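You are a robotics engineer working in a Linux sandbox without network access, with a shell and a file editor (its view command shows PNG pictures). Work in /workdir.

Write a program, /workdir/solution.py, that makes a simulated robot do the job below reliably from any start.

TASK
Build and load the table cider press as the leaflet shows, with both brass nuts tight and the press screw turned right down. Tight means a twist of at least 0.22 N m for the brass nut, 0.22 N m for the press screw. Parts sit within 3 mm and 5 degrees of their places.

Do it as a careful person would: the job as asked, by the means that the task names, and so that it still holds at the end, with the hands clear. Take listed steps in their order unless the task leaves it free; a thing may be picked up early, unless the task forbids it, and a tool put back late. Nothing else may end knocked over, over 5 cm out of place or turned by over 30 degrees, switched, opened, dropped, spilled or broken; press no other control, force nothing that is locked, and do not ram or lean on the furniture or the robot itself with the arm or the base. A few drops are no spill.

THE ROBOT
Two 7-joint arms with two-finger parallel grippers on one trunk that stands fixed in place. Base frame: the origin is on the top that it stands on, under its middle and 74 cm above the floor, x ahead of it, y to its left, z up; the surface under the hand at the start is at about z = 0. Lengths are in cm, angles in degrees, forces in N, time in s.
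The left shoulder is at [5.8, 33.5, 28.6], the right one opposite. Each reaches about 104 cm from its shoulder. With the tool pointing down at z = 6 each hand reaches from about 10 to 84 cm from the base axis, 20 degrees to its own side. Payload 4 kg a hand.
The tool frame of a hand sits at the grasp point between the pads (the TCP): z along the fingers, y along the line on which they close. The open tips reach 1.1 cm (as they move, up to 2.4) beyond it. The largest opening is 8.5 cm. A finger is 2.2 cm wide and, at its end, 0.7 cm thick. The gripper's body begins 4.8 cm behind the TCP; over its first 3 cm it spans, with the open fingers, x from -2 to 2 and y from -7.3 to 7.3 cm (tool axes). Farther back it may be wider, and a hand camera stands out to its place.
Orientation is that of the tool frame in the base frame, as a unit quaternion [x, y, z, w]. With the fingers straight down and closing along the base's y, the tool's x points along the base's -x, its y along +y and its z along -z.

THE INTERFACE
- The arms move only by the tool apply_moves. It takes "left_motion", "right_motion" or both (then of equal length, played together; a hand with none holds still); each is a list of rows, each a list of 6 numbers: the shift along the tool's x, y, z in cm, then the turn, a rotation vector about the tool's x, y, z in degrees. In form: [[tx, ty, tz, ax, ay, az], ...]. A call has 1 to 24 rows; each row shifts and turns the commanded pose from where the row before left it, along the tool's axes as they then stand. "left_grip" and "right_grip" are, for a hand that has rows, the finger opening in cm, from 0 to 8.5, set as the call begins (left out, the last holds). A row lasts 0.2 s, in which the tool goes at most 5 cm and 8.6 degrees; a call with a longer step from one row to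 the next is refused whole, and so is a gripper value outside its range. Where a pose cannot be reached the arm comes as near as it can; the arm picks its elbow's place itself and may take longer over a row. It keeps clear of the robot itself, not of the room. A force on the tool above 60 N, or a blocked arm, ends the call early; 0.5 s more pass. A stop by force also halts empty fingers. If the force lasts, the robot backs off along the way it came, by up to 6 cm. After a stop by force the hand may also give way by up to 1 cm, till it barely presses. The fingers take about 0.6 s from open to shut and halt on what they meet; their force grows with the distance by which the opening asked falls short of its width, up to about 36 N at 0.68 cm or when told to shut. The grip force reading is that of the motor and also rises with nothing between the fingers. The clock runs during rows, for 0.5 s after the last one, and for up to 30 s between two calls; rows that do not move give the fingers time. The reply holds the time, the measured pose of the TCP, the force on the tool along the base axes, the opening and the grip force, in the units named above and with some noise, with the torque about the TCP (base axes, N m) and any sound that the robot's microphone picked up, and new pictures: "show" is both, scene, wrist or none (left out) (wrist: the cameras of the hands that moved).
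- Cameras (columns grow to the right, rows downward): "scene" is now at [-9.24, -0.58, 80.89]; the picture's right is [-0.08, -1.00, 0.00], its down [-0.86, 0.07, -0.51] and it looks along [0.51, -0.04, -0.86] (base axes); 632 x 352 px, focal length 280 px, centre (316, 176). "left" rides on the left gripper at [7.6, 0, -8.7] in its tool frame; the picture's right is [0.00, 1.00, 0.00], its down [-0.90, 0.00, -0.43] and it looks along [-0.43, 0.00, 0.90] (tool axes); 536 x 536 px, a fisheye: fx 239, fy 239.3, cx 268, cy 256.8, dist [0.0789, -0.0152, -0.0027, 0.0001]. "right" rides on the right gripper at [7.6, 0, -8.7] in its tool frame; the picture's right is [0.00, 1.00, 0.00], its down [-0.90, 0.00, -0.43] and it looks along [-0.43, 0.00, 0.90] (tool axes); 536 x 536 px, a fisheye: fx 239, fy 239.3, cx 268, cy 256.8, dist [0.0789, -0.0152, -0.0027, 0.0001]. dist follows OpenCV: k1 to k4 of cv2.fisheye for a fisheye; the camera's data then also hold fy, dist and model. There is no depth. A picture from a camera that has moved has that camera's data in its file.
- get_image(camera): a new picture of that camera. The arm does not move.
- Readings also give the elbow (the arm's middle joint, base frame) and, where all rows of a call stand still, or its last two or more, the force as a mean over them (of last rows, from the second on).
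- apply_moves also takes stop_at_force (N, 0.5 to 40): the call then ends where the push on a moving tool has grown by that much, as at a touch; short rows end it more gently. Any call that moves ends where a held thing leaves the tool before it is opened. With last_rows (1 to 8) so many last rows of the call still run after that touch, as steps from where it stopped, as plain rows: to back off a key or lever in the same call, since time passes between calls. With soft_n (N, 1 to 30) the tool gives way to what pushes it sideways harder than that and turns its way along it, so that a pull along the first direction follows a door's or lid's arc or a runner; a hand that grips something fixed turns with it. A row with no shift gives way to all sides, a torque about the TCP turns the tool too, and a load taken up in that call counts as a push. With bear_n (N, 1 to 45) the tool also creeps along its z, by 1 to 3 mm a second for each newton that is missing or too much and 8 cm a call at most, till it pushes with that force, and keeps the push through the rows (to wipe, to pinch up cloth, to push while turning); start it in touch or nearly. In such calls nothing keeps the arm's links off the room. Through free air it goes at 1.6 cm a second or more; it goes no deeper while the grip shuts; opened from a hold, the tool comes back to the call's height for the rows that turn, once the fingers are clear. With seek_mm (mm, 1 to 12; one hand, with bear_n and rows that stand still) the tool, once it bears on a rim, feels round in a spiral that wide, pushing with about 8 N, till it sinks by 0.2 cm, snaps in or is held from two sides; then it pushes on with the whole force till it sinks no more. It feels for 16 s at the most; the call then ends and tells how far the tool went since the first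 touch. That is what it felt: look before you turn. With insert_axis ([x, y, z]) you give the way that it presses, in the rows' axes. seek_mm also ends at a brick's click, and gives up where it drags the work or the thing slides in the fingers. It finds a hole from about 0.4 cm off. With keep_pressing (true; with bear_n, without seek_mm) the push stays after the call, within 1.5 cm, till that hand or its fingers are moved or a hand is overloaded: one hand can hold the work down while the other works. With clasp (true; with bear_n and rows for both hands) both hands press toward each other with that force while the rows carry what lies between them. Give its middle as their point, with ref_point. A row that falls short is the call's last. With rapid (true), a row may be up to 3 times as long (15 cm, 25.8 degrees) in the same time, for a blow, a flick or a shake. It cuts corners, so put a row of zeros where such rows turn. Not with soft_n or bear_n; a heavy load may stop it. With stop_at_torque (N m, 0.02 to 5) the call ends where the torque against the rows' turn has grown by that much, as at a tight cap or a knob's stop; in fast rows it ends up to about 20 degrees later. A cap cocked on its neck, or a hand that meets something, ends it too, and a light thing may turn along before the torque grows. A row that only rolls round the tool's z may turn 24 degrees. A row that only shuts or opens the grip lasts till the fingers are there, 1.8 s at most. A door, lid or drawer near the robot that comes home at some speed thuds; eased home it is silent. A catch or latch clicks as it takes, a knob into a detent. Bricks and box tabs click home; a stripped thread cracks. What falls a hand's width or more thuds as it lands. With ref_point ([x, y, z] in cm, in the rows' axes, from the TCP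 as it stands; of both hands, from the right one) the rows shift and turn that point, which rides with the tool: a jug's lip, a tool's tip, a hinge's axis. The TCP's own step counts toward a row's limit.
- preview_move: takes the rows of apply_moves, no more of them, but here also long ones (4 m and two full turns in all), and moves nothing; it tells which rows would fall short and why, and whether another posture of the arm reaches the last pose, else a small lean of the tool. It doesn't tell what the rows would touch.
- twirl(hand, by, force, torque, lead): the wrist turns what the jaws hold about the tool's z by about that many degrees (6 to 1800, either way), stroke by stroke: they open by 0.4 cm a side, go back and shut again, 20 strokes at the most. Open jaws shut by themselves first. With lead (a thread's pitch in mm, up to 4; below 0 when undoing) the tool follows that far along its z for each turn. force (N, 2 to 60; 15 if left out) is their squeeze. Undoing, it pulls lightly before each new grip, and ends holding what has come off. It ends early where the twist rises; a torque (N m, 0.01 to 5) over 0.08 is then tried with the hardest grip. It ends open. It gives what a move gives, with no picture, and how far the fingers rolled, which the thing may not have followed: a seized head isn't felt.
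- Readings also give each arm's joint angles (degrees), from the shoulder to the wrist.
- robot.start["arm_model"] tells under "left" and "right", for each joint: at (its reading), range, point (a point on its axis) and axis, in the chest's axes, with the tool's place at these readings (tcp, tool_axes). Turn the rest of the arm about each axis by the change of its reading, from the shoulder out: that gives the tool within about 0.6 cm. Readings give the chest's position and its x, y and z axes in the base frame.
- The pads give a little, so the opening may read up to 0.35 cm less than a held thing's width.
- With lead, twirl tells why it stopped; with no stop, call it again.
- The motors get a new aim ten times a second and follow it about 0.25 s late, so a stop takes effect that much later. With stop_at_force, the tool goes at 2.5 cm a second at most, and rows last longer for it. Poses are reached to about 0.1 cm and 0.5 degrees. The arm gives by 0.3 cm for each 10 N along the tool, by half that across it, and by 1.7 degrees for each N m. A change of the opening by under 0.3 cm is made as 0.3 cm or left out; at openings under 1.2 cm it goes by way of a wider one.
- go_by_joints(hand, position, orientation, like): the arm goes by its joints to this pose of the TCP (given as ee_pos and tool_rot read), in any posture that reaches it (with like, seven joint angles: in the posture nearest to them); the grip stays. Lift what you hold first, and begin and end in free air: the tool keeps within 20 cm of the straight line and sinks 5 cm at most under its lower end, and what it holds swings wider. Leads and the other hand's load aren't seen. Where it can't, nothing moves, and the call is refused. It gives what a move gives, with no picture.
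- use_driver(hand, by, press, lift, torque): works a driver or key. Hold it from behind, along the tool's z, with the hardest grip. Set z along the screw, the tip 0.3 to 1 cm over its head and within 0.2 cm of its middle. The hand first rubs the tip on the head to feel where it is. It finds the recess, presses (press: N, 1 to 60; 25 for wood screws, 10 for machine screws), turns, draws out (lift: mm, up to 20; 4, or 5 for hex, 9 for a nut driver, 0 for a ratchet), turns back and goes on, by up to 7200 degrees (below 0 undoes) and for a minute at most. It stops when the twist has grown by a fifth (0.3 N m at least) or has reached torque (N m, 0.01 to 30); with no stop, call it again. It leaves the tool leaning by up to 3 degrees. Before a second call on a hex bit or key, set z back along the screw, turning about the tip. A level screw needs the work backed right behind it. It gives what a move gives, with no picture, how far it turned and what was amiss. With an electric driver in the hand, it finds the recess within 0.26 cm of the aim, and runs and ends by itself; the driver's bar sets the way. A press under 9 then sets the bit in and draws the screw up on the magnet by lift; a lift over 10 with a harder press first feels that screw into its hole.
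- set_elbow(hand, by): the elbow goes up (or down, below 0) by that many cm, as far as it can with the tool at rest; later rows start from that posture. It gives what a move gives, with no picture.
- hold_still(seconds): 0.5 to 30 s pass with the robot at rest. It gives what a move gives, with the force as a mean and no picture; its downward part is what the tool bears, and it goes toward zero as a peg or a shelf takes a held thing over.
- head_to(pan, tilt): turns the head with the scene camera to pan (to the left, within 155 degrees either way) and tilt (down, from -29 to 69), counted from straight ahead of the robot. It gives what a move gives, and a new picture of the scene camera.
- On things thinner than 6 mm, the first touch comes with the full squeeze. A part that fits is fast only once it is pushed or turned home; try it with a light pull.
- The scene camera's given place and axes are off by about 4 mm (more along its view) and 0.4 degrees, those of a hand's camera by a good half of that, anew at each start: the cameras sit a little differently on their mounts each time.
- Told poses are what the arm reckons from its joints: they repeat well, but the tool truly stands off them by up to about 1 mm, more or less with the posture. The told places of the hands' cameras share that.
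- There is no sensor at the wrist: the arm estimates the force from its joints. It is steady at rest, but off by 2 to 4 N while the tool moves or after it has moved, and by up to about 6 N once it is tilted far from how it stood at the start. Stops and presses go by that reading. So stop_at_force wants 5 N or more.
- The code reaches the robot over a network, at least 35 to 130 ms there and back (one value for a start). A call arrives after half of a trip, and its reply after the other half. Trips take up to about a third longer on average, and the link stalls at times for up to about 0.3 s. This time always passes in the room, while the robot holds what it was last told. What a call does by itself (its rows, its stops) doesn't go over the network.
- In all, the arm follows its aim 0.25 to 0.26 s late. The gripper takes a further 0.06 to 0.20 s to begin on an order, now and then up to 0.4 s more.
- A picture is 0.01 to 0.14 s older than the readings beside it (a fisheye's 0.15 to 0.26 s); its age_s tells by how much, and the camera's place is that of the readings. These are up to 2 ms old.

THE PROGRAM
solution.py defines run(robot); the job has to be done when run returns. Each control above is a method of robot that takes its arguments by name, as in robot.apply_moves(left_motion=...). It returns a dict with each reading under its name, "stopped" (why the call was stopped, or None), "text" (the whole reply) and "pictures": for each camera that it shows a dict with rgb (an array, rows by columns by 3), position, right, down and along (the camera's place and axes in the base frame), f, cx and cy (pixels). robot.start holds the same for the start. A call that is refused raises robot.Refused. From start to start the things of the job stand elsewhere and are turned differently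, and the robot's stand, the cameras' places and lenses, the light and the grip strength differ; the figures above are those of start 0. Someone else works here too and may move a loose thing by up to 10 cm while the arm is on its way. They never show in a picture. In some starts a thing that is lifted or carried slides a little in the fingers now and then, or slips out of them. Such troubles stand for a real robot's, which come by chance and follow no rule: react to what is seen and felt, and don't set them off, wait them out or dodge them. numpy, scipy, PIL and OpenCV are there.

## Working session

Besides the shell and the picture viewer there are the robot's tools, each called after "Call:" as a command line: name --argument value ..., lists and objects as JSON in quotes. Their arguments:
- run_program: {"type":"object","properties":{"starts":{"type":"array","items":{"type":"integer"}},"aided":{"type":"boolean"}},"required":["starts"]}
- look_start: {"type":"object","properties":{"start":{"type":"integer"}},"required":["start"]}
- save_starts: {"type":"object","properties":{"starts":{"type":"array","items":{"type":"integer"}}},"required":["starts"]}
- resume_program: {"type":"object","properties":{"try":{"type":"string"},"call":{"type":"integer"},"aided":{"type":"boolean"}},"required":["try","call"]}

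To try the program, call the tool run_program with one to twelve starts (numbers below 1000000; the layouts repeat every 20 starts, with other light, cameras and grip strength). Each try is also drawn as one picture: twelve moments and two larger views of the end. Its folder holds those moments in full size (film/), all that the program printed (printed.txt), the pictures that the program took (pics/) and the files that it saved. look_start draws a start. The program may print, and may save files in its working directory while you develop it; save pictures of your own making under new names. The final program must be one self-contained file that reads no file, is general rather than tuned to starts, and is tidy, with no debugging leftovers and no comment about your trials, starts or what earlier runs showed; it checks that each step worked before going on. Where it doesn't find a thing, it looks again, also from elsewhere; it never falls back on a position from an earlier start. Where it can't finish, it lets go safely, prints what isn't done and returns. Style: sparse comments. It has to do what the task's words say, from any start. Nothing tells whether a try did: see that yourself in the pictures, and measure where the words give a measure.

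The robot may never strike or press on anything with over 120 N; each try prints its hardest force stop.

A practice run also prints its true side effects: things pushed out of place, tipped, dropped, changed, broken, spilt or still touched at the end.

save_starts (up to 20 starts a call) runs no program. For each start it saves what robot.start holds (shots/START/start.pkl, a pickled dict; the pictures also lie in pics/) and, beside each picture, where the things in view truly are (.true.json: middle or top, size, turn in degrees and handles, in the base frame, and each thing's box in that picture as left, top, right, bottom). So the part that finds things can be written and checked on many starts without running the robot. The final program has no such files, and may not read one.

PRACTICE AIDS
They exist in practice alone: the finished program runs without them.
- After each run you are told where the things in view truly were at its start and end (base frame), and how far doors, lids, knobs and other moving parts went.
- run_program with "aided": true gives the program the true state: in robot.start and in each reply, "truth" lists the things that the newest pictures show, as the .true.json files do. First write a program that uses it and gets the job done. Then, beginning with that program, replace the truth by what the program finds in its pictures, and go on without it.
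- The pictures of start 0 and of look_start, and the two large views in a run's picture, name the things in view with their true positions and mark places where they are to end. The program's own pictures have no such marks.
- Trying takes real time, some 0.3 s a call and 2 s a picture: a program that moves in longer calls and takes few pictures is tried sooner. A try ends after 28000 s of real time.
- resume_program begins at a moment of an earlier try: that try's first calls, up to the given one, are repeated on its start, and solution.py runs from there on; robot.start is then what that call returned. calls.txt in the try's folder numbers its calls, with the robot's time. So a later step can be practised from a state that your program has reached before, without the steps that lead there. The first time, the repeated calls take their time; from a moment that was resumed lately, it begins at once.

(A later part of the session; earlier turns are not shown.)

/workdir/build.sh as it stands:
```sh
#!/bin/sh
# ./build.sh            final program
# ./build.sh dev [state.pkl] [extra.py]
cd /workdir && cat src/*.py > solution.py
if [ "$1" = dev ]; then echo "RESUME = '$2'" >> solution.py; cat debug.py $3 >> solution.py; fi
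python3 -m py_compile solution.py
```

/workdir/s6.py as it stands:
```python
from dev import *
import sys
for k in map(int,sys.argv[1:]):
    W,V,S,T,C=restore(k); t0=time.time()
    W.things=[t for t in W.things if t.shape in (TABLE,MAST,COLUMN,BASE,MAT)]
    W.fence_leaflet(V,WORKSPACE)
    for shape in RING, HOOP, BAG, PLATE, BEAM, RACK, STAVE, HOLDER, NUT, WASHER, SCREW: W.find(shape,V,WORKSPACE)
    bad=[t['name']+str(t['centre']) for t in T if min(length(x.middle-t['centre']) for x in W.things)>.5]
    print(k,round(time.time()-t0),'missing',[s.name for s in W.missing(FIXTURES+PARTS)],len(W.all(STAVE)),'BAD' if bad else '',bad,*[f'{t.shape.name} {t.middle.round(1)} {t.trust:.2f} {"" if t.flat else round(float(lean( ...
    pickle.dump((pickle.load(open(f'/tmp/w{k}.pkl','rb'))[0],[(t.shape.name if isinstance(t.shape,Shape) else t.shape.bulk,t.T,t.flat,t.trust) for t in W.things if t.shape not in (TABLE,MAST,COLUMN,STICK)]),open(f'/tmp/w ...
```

```bash
cd /workdir; cat src/70_job.py debug.py
```

```text
# ---------------------------------------------------------------- the job

CLOSE = (6, 4, 3, 2, 1.5, 1)


class Job:
    def __init__(self, robot):
        self.robot, self.arms = robot, [Arm(robot, side) for side in ('right', 'left')]
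        self.world = World([arm.shoulder for arm in self.arms])
        self.planner = Planner(self.world, self.arms)
        self.arm, self.stood, self.unsure, self.tight = self.arms[1], None, [], []

    def build(self):
        self.insist(self.survey)
        for step in STEPS:
            while self.planner.seats(step):
                self.insist(self.bring, step)
            for thing in self.world.seated(step.shape) * (step.shape in THREADS):
                self.insist(self.tighten, thing)

    def insist(self, action, *what):
        for tries_left in range(9, -1, -1):
            try:
                self.recover()
                return action(*what)
            except (Trouble, self.robot.Refused) as trouble:
                if not tries_left:
                    raise
                print('Trying again:', trouble)
                if getattr(trouble, 'place', None) is not None:
                    self.unsure.append(trouble.place)

    def recover(self):
        """Frees the hand and looks at the places where something went wrong."""
        arm = self.arm
        if arm.load and not arm.holding:
            self.world.things.remove(arm.load)
            arm.load = None
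        if arm.load:
            held = Grasp(arm.load, arm.load.local, arm.width)
            plan = self.planner.best([held], self.planner.spots(arm.load, self.stood), [arm], arm)
            if not plan:
                raise Trouble(f'no room to set the {arm.load.shape.name} down')
            self.place(plan.seat)
        while self.unsure:
            place = self.unsure[0] * FLAT
            views = self.look_over(place + 9 * heading(np.arange(4) * 90 + self.arm.roll), 31)
            self.world.review(views, (place[:2], 22))
            self.unsure = [other for other in self.unsure if length(other * FLAT - place) > 8]

    def finish(self):
        """Sets down what the hand holds, takes the arms away and tells what is not done."""
        self.unsure = []
        try:
            self.insist(self.use, None)
        except (Trouble, self.robot.Refused):
            arm, held = self.arm, self.arm.holding
            arm.load = None
            if held:
                arm.feel(raised(arm.T, 1 - at(arm.T)[2]), 0.3)
                arm.grip(arm.opening + 2)
            arm.line(raised(arm.T, 12))
        for step in STEPS:
            parts = self.world.seated(step.shape)
            if len(parts) < step.shape.count:
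                print(f'Not done: {step.shape.name}, {len(parts)} of {step.shape.count} in place')
            elif step.shape in THREADS and any(part not in self.tight for part in parts):
                print(f'Not done: {step.shape.name} not tight')

    # ------------------------------------------------------------ getting about

    def use(self, arm):
        for other in sorted(self.arms, key=lambda other: other is not self.arm):
            if other is not arm and other.off(other.park) > 5:
                self.arm = other
                self.travel(other.park)
        self.arm = arm or self.arm

    def travel(self, goal, opening=None):
        arm = self.arm
        path = self.planner.route(arm, goal, max(opening or 0, arm.opening))
        if arm.follow(path, 3.3 if arm.load else 4.5, opening):
            raise Trouble('the hand met something on its way', at(arm.T))
        arm.mind_elbow()
        if arm.off(goal) > 0.8 and (arm.line(goal, 2) or arm.off(goal) > 0.8):
            self.planner.failed.append(goal)
            raise Trouble('the hand falls short of a pose')

    def look_from(self, goal, opening=None):
        self.travel(goal, opening)
        return self.arm.look()

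    def look_over(self, places, height):
        views, arms = [], sorted(self.arms, key=lambda arm: arm is not self.arm)
        costs = np.array([[self.planner.outlook(arm, place, height)[1] for arm in arms] for place in places]) + [0, 1]
        for i, arm in enumerate(arms):
            own = list(places[(costs.argmin(1) == i) & np.isfinite(costs[:, i])])
            while own:
                self.use(arm)
                own.sort(key=lambda place: -length(place - at(arm.T)))
                views.append(self.look_from(self.planner.outlook(arm, own.pop(), height)[0]))
        return views

    # ------------------------------------------------------------ finding things

    def survey(self):
        world = self.world
        world.things = [thing for thing in world.things if thing.shape in (TABLE, MAST, COLUMN)]
        early = [View(picture) for picture in self.robot.start['pictures'].values()]
        if self.arm.reading is self.robot.start:
            world.find(BASE, early, WORKSPACE)
        if not world.all(BASE):
            world.find(BASE, self.look_over(mesh((30, 48, 66), (-24, 0, 24), [0]), 40), WORKSPACE)
        if not world.all(BASE):
            raise Trouble('the press base is not to be seen')
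        *others, base = sorted(world.all(BASE), key=trust)
        world.things = world.without(*others)
        views = [view for arm in self.arms for view in self.calibrate(arm, base)]
        world.find_mat(views + early, WORKSPACE)
        places = np.vstack([mesh((-38, -21, 21, 38), (-9, 9), [0]), mesh((-10, 10), [21], [0])])
        views += self.look_over(carry(world.all(MAT)[0].T, places), 38)
        world.find_mat(views, WORKSPACE)
        world.fence_leaflet(views, WORKSPACE)
        for shape in RING, HOOP, BAG, PLATE, BEAM, RACK, STAVE, HOLDER, NUT, WASHER, SCREW:
            world.find(shape, views, WORKSPACE)
        self.planner.unseen = []

    def calibrate(self, arm, base):
        """Views of the base from three sides tell how the hand's camera sits on its mount."""
        self.use(arm)
        rolls = np.array([120, 0, -120]) * (1 if arm.roll > 0 else -1)
        views = [self.look_from(arm.upright(at(base.T) * FLAT + 30 * UP, roll) @ pose((-2, 0, 0))) for roll in rolls]
        search(base, views, [], [1.2, 1.2, 0, 0, 0, 4], tries=300)
        fit(base, views, [], [1, 1, 0, 0, 0, 3], reaches=(5, 5, 4, 3, 2, 1.5, 1), calibrate=True)
        base.trust = proof(base, views, []) or 0
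        if base.trust < SURE:
            raise Trouble('the press base is not where it seemed to be')
        return views

    def seek(self, shape):
        """Looks for missing parts over all of the mat and round it, from other places each time."""
        shift = np.random.default_rng(round(self.arm.reading['time'])).uniform(-6, 6, 3) * FLAT
        places = mesh(range(-45, 46, 18), (-18, 0, 18), [0]) + shift
        self.world.review(self.look_over(carry(self.world.all(MAT)[0].T, places), 30), WORKSPACE)
        if not self.world.loose(shape):
            self.world.misses = []
            raise Trouble(f'a {shape.name} is not to be found')

    def confirm(self, thing, views):
        """Makes sure of the pose of a thing that is to be taken, and of what stands close to it."""
        world, place = self.world, thing.middle
        score = world.refit(thing, views, CLOSE) or 0
        if score < SURE or thing.trust < SURE or not thing.flat:
            other = Thing(thing.shape, thing.T, trust=0)
            world.things.remove(thing)
            if world.locate(other, views, askew=True) > score + 0.03:
                thing.T, thing.flat, score = other.T, other.flat, other.trust
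            world.things.append(thing)
        if score < LIKELY:
            world.strike(thing)
            raise Trouble(f'the {thing.shape.name} is not where it was', place)
        thing.trust = max(thing.trust, score)
        for other in [other for shape in (STAVE, BAG, SCREW) for other in world.loose(shape) if other is not thing]:
            if other.trust >= SURE and length(other.middle - place) < 14:
                score = world.refit(other, views)
                if score is not None and score < 0.15:
                    world.things.remove(other)
                    raise Trouble(f'a {other.shape.name} has moved', other.middle)

    # ------------------------------------------------------------ moving parts

    def bring(self, step):
        for _ in range(3):
            if all(thing.trust < LIKELY for thing in self.world.loose(step.shape)):
                self.seek(step.shape)
            plan = self.planner.fetch(step, self.world.loose(step.shape), self.arms, self.arm)
            if not plan:
                self.seek(step.shape)
                raise Trouble(f'no way to take the {step.shape.name}')
            seat = self.pick(step, plan)
            self.place(seat)
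            if seat.on:
                return
        raise Trouble(f'the {step.shape.name} cannot be held in a way that fits')

    def approach(self, step, plan):
        """Brings the open hand over the part, and plans again with what it sees there."""
        arm, thing, planner, views = plan.arm, plan.grasp.thing, self.planner, []
        self.use(arm)
        above = planner.peek(arm, plan.grasp)
        if above is not None:
            views.append(self.look_from(above))
            self.confirm(thing, views)
            plan = planner.fetch(step, [thing], [arm], arm)
            if not plan:
                raise Trouble(f'the {thing.shape.name} is hard to get at', thing.middle)
        opening = planner.jaws(plan.grasp, thing.T, planner.obstacles(arm, thing))[1]
        views.append(self.look_from(raised(plan.grasp.tool(), HOVER), opening))
        self.confirm(thing, views)
        if np.isinf(planner.jaws(plan.grasp, thing.T, planner.obstacles(arm, thing), slack=0.15)[0]):
            raise Trouble(f'no room for the fingers at the {thing.shape.name}')
        return plan

    def pick(self, step, plan):
        """Takes the part, and tells which seat the grasp is meant for."""
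        arm, thing = plan.arm, plan.grasp.thing
        try:
            plan = self.approach(step, plan)
            goal, opening = plan.grasp.tool(), arm.opening
            if arm.feel(raised(goal, 1.2), 0.5):
                arm.feel(goal, 0.3)
            if arm.off(goal) > 0.35:
                raise Trouble(f'the fingers do not get down to the {thing.shape.name}', thing.middle)
            arm.grip(0)
            if abs(arm.opening - plan.grasp.width) > 0.45:
                arm.grip(opening)
                self.world.strike(thing)
                raise Trouble(f'the jaws miss the {thing.shape.name}', thing.middle)
        except Trouble:
            self.planner.failed.append(plan.grasp.tool())
            thing.trust *= 0.75
            raise
        error = inverse(arm.T) @ goal
        self.stood, arm.load, arm.width = thing.T, thing, plan.grasp.width
        thing.on, thing.trust, thing.flat = arm, 1, False
        thing.local = pose(at(error) * [1, 0, 1], turn_of(error) * [0, 1, 0]) @ plan.grasp.hold
        arm.line(raised(arm.T, 4.5), 1.5)
        return plan.seat

    def check_hold(self, view, shaken):
        """The hold is taken to be as it was, unless the picture clearly shows that the part has slid or turned."""
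        arm, load = self.arm, self.arm.load
        others, pivot = self.world.without(load), arm.T @ pose((finger_tip(arm.width) - 0.8) * UP)

        def merit(T):
            guess = Thing(load.shape, T)
            fit(guess, [view], others, [0.08, 0.05, 0.08, 0.3, 0.5, 0.3], pivot, CLOSE[2:])
            return proof(guess, [view], others) or 0

        then, across = -load.T[:3, :3] @ self.stood[2, :3], axis(arm.T, 1)
        ways = np.linspace(-UP, then, 1 + int(angle_between(-UP, then) / 20))
        ways = unit(ways - np.outer(ways @ across, across))
        slid = [moved(load.T, way * slide) for way in ways for slide in (0.3, 0.55, 0.8, 1.1)]
        guesses = [(max(merit(load.T), 0.25) + 0.2, load.T)] + [(merit(T), T) for T in slid]
        for swing_by in (12, 50) * bool(shaken or max(guesses, key=first)[0] < 0.5):
            guess = Thing(load.shape, load.T)
            search(guess, [view], others, [0.5, 0.05, 0.8, 2, swing_by, 2], pivot, 1500)
            fit(guess, [view], others, [0.1, 0.05, 0.1, 1, 2, 1], pivot)
            guesses.append((merit(guess.T) - 0.1, guess.T))
        load.T = max(guesses, key=first)[1]

    def sight(self, seat, shaken=False):
        """Finds, in one picture, how the part sits in the fingers and where its seat is."""
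        view = self.arm.look()
        self.check_hold(view, shaken)
        if seat.on:
            before, others = seat.on.T, self.world.without(seat.on)
            fit(seat.on, [view], others, [0.15, 0.15, 0, 0, 0, 1], reaches=CLOSE[1:])
            found = proof(seat.on, [view], others)
            if found is not None and found < 0.2:
                seat.on.T = before
                raise Trouble('the press is not where it was', seat.middle)

    def place(self, seat):
        arm, thing = self.arm, self.arm.load

        def goal(rise):
            return raised(seat.T @ inverse(thing.local), rise)

        def height():
            return (thing.middle - seat.middle)[2]

        self.travel(goal(seat.above))
        for attempt in range(4):
            self.sight(seat, attempt > 0)
            held = Grasp(thing, thing.local, arm.width)
            cost, opening, drop = self.planner.jaws(held, seat.T, self.planner.obstacles(arm), seat.drop, 0.25)
            if np.isinf(cost + arm.effort(goal(0))[0]):
                raise Trouble(f'the {thing.shape.name} has shifted in the fingers')
            if attempt == 0:
                arm.line(goal(height()), 2)
                if arm.feel(goal(seat.entry + 1), 0.5):
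                    self.sight(seat)
            for rise in seat.entry + np.array([0.6, 0.3]):
                if height() > rise + 0.1:
                    arm.feel(goal(rise), 0.3)
            arm.feel(goal(drop or -0.15), 0.25)
            if attempt and seat.entry and height() > drop + 0.3:
                arm.send([STILL] * 4, bear_n=8, seek_mm=5, insert_axis=(-arm.T[2, :3]).tolist())
                arm.feel(raised(arm.T, (drop or -0.15) - height()), 0.25)
            if height() < drop + 0.3 or not seat.entry or attempt and height() < 0.6 * seat.entry:
                return self.release(seat, opening)
            if height() > seat.entry - 0.3:
                thing.T = raised(thing.T, seat.entry - height())
            arm.line(raised(arm.T, seat.entry + 0.9 - height()), 1)
        raise Trouble(f'the {thing.shape.name} does not go in', seat.middle)

    def release(self, seat, opening):
        """Lets go, and checks that the part has stayed at its seat."""
        arm, thing, world = self.arm, self.arm.load, self.world
        arm.load = None
        thing.attach(seat.on)
        thing.T, thing.flat = seat.T, True
        arm.grip(opening)
        arm.line(raised(arm.T, HOVER), 2)
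        views, others = [arm.look()], world.without(thing)
        for second in False, True:
            if second:
                views += self.look_over(thing.middle * FLAT + 7 * heading(np.array([45, 225])), at(seat.T)[2] + 24)
            seen = Thing(thing.shape, seat.T)
            fit(seen, views, others, [0.15, 0.15, 0.15 if second else 0.02, 1.5, 1.5, 3], seat.T, CLOSE[1:])
            miss = inverse(seat.T) @ seen.T
            if (proof(seen, views, others) or 0) > LIKELY and length(at(miss)) < 0.25 and lean(miss) < 4:
                thing.T = seen.T if thing.shape is STAVE else turned(moved(seat.T, (seen.middle - seat.middle) * FLAT),
                                                                     turn_of(seen.T @ inverse(seat.T)) * UP)
                return
        world.things.remove(thing)
        thing.attach(None)
        if world.locate(thing, views, askew=True) > LIKELY:
            world.things.append(thing)
        raise Trouble(f'the {thing.shape.name} is not in its place', None if thing in world.things else seat.middle)

    # ------------------------------------------------------------ threads

    def tighten(self, thing):
        lead, home = THREADS[thing.shape]
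        point, _, width, bite, _ = thing.shape.grips[0]
        world, base = self.world, self.world.all(BASE)[0]

        def over(arm, roll, rise):
            return arm.upright(at(thing.T) + (point[2] + finger_tip(width) - bite + rise) * UP, roll)

        def measure(rolls):
            views, before = [self.look_from(over(arm, roll, 4), width + 1.8) for roll in rolls], thing.T
            if world.track(thing, views, [0.8, 0.8, 1, 0, 0, 30]) < LIKELY:
                thing.T = before
                raise Trouble(f'the {thing.shape.name} is not to be seen', thing.middle)
            seen = thing.T
            world.refit(base, views, CLOSE)
            thing.T = seen

        arm = min(self.arms, key=lambda arm: arm.effort(over(arm, 0, 0), HOVER)[0] + (arm is not self.arm))
        self.use(arm)
        measure((90, -90))
        goal = over(arm, 0, 0)
        goal = turned(goal, UP * wrap(bearing(axis(thing.T, 0)) - bearing(axis(goal, 0)), 60))
        self.travel(raised(goal, 2.5))
        try:
            if not (arm.feel(raised(goal, 1), 0.4) and arm.feel(goal, 0.25)):
                raise Trouble(f'the fingers do not get down to the {thing.shape.name}')
            stops = []
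            while len(stops) < 7 and sum(map(bool, stops)) < 2:
                stops.append(arm.call('twirl', hand=arm.side, by=720, lead=lead, torque=TORQUE) or '')
                if length((at(arm.T) - at(goal)) * FLAT) > 0.6:
                    raise Trouble(f'the hand has strayed from the {thing.shape.name}', thing.middle)
        finally:
            arm.grip(width + 1.8)
            arm.line(raised(arm.T, 4), 2)
        measure((-90, 90))
        if 'torque asked for' not in stops[-1] or (at(thing.T) - at(base.T))[2] > home + 0.3:
            raise Trouble(f'the {thing.shape.name} is not down and tight')
        self.tight.append(thing)


def run(robot):
    job = Job(robot)
    try:
        job.build()
    except (Trouble, robot.Refused) as trouble:
        print('Stopping:', trouble)
    finally:
        job.finish()


# ======== dev only
import pickle, time, os, traceback
np.set_printoptions(precision=2, suppress=True, linewidth=220)
NAMES = {s.name: s for s in FIXTURES + PARTS + (MAT,)}
OBST = dict(table=TABLE, mast=MAST, column=COLUMN, stick=STICK)
class Dev: n = 0; t = 0; job = None; truth = None; pics = 0
def log(*a):
    with open('log.txt', 'a') as f: print(f'[{Dev.n} {Dev.t:.0f}]', *[round(float(x), 2) if isinstance(x, (float, np.floating)) else x for x in a], file=f)
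def state(job):
    W = job.world; L = []
    for t in W.things:
        n = t.shape.name if isinstance(t.shape, Shape) else ([k for k, v in OBST.items() if v is t.shape] or [t.shape.bulk])[0]
        L.append((n, t.local, t.flat, t.trust, None if not t.on else t.on.side if isinstance(t.on, Arm) else W.things.index(t.on) if t.on in W.things else None))
    return dict(things=L, mounts=[a.mount.copy() for a in job.arms], arm=job.arm.side, width=job.arm.width, stood=job.stood, tight=[W.things.index(t) for t in job.tight], leaflet=W.leaflet)
def unstate(job, S):
    W = job.world; W.things = []
    for n, T, fl, tr, on in S['things']:
        if isinstance(n, str): sh = NAMES.get(n) or OBST[n]
        else: sh = Obstacle([Block(.1, .1, -1, 0)]); sh.bulk = n
        W.things.append(Thing(sh, T, fl, tr))
    A = {a.side: a for a in job.arms}
    for t, row in zip(W.things, S['things']):
        if isinstance(row[4], str): t.on = A[row[4]]; t.on.load = t; t.on.width = S['width']
        elif row[4] is not None: t.on = W.things[row[4]]
    for a, m in zip(job.arms, S['mounts']): a.mount[:] = m
    job.arm = A[S['arm']]; job.stood = S['stood']; job.tight = [W.things[i] for i in S['tight']]; job.planner.unseen = []; W.leaflet = S.get('leaflet', W.leaflet)
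def true_near(thing):
    tr = Dev.truth
    if not tr: return ''
    if isinstance(tr, dict): tr = tr.get('things') or [t for v in tr.values() for t in (v['things'] if isinstance(v, dict) else v)]
    c = [t for t in tr if thing.shape.name.split()[-1] in t['name']]
    if not c: return ''
    t = min(c, key=lambda t: length(thing.middle - t['centre']))
    return f"err {(thing.middle - t['centre']).round(2)} lean {float(lean(thing.T)):.1f}/{t.get('tilt')}"
class Spy:
    def __init__(s, r): s.r = r; s.start = r.start; s.Refused = r.Refused
    def __getattr__(s, name):
        def f(**k):
            out = getattr(s.r, name)(**k); Dev.n += 1; Dev.t = out.get('time', Dev.t)
            side = k.get('hand') or ('left' if 'left_motion' in k else 'right')
            if out.get('pictures'): Dev.truth = out.get('truth'); Dev.pics += 1
            extra = [x for x in out['text'].split('\n') if x and not x.startswith(('left_', 'right_', 'time', 'chest', 'head', 'hardest', 'stops so', 'stopped')) and 'joints allow' not in x and 'picture' not in x and 'age_s' not in x]
            if out['stopped'] or extra or name != 'apply_moves' or 'bear_n' in k:
                log('   call', name, {a: b for a, b in k.items() if 'motion' not in a and a not in ('hand', 'insert_axis')}, np.array(out[side + '_ee_pos']), 'F', out[side + '_ft_force'], 'T', out[side + '_ft_torque'], 'o', out[side + '_opening'], 'j7', out[side + '_joint angles'][6], (out['stopped'] or '')[:(70 if name == 'apply_moves' else 300)], [e[:200] for e in extra])
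            return out
        return f
def wrap_method(cls, name, before=None, after=None):
    old = getattr(cls, name)
    def new(self, *a, **k):
        b = before(self, *a, **k) if before else None
        r = old(self, *a, **k)
        if after: after(self, r, b, *a, **k)
        return r
    setattr(cls, name, new)
_proof = proof
def proof(thing, views, others, new=False):
    r = _proof(thing, views, others, new); Dev.proofs.append((thing.shape.name[-5:], None if r is None else round(float(r), 2))); return r
Dev.proofs = []
def clear(*a, **k): Dev.proofs = []
def checkpoint(job, *a):
    pickle.dump(state(job), open(f'state{Dev.n}.pkl', 'wb'))
def vec(T): return np.r_[at(T), turn_of(T)]
wrap_method(Job, 'bring', lambda j, step: (checkpoint(j), log('BRING', step.shape.name)))
wrap_method(Job, 'tighten', lambda j, t: (checkpoint(j), clear(), log('TIGHTEN', t.shape.name, vec(t.T))), lambda j, r, b, t: log('tight', vec(t.T), Dev.proofs))
wrap_method(World, 'track', lambda w, t, v, s: t.T, lambda w, r, b, t, v, s: log(' track', t.shape.name, vec(t.T), 'moved', at(t.T) - at(b), 'score', r, 'base', vec(w.all(BASE)[0].T)))
wrap_method(Job, 'survey', None, lambda j, r, b: log('SURVEY', [a.mount for a in j.arms], 'missing', [s.name for s in j.world.missing(FIXTURES + PARTS)], *[f'\n      {t.shape.name} {t.middle.round(1)} {t.trust:.2f} {"" if t.flat else round(float(lean(t.T)))}' for t in j.world.things if isinstance(t.shape, Shape)]))
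wrap_method(World, 'review', None, lambda w, r, b, views, region: log('REVIEW', region, 'missing', [s.name for s in w.missing(FIXTURES + PARTS)], *[f'{t.shape.name} {t.middle.round(1)} {t.trust:.2f} {"" if t.flat else round(float(lean(t.T)))};' for t in w.things if isinstance(t.shape, Shape) and not t.on and t.shape in PARTS]))
wrap_method(Planner, 'fetch', None, lambda p, r, b, *a: log(' plan', *([] if not r else [r.arm.side, r.cost, r.grasp.thing.middle, 'w', r.grasp.width, 'tilt', 180 - lean(r.grasp.tool()), 180 - lean(r.grasp.tool(r.seat.T)), 'to', r.seat.middle, '' if r.seat.on else 'SPOT'])))
wrap_method(Job, 'confirm', lambda j, t, v: (clear(), t.middle)[1], lambda j, r, b, t, v: log(' confirm', t.middle - b, Dev.proofs, true_near(t)))
wrap_method(Job, 'pick', None, lambda j, r, b, *a: (log(' picked', j.arm.opening), checkpoint(j)))
wrap_method(Job, 'sight', lambda j, s, *a: (clear(), j.arm.load.local, s.T)[1:], lambda j, r, b, s, *a: log(' sight hold', vec(j.arm.load.local @ inverse(b[0]))[3:], at(j.arm.load.local) - at(b[0]), 'seat', at(s.T) - at(b[1]), [p[1] for p in Dev.proofs], true_near(j.arm.load)))
wrap_method(Job, 'release', lambda j, s, o: (clear(), log(' release at', j.arm.load.middle - s.middle, 'F', j.arm.reading[j.arm.side + '_ft_force']), j.arm.load)[2], lambda j, r, b, s, o: log(' seated', b.middle - s.middle, Dev.proofs, true_near(b)))
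_print = print
def print(*a, **k):
    if 'file' in k: return _print(*a, **k)
    log('PRINT', *a, Dev.proofs[-6:]); _print(*a)
def run(robot):
    job = Dev.job = Job(Spy(robot)); t0 = time.time()
    if RESUME:
        unstate(job, pickle.load(open(RESUME, 'rb'))); job.survey = lambda: None; Dev.n = int(RESUME.split('state')[-1][:-4])
    try:
        if 'experiment' in globals(): return experiment(job)
        job.build()
    except (Trouble, robot.Refused) as trouble:
        print('Stopping:', trouble)
    except Exception:
        print(traceback.format_exc()); return
    job.finish(); checkpoint(job); log('END real', time.time() - t0, 'pics', Dev.pics)
```

```bash
cd /workdir; export OMP_NUM_THREADS=1; sed -i "s/for x in W.things)>.5/for x in W.things if isinstance(x.shape,Shape))>.5/" s6.py; ./build.sh; (timeout 560 python3 s6.py 20 22 24 25 27 29 30 > /tmp/s6a.txt 2>&1 &) ; timeout 500 python3 mock.py 21 q 2>&1 | tail -5;  timeout 300 python3 s6.py 23 26 28 31 2>&1; cat /tmp/s6a.txt
```

```text
21
   sim 692 cpu 13 calls 391
23 15 missing [] 10  [] washer [20.8 29.4  2.2] 0.50 ; press screw [37.9 19.   3.1] 0.49 75;
26 23 missing ['brass nut'] 10  [] brass nut [24.  24.6  1.9] 0.79 0; brass nut [43.2 26.7  0.4] 0.38 6; washer [25.3 33.7  2. ] 0.57 1; press screw [34.6  9.6  3.5] 0.57 89;
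28 15 missing [] 10  [] washer [20.9 29.4  2.2] 0.48 ; press screw [35.1 10.6  2.9] 0.51 75;
31 23 missing [] 10  [] washer [25.  33.6  2.2] 0.48 ; press screw [33.9 15.6  2.9] 0.65 74;
20 20 missing ['screw holder', 'press screw'] 10  [] screw holder [39.2 15.8  3.2] 0.31 ; press screw [39.3 15.9  5.8] 0.46 ; press screw [-8.8  0.1  5.1] 0.36 10;
22 20 missing [] 10  [] beam [54.8  3.9  2.4] 0.80 2; press screw [41.7 18.4  3. ] 0.53 74;
24 28 missing ['brass nut'] 10  [] stave [ 9.7 17.   6.2] 0.49 ; stave [ 7.8 11.2  6.2] 0.50 ; brass nut [37.7 31.   0.8] 0.44 15; press screw [42.4 18.3  3. ] 0.51 74;
```

```bash
cd /workdir; cat /tmp/s6a.txt; pkill -f s6.py; ./build.sh dev; free -m
```

```text
20 20 missing ['screw holder', 'press screw'] 10  [] screw holder [39.2 15.8  3.2] 0.31 ; press screw [39.3 15.9  5.8] 0.46 ; press screw [-8.8  0.1  5.1] 0.36 10;
22 20 missing [] 10  [] beam [54.8  3.9  2.4] 0.80 2; press screw [41.7 18.4  3. ] 0.53 74;
24 28 missing ['brass nut'] 10  [] stave [ 9.7 17.   6.2] 0.49 ; stave [ 7.8 11.2  6.2] 0.50 ; brass nut [37.7 31.   0.8] 0.44 15; press screw [42.4 18.3  3. ] 0.51 74;
25 26 missing [] 10  [] press screw [36.1 12.8  3. ] 0.47 74;
27 21 missing ['screw holder', 'brass nut'] 10  [] brass nut [35.3 21.5  2.1] 0.43 ; press screw [39.3 16.   5.8] 0.54 ;
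29 23 missing [] 10  [] stave [10.4  1.9  1.2] 0.68 86; stave [13.9 37.6  0.3] 0.76 89; press screw [41.8 22.1  3.1] 0.51 74;
               total        used        free      shared  buff/cache   available
Mem:            3984         311        3369          13         530        3673
Swap:              0           0           0
```

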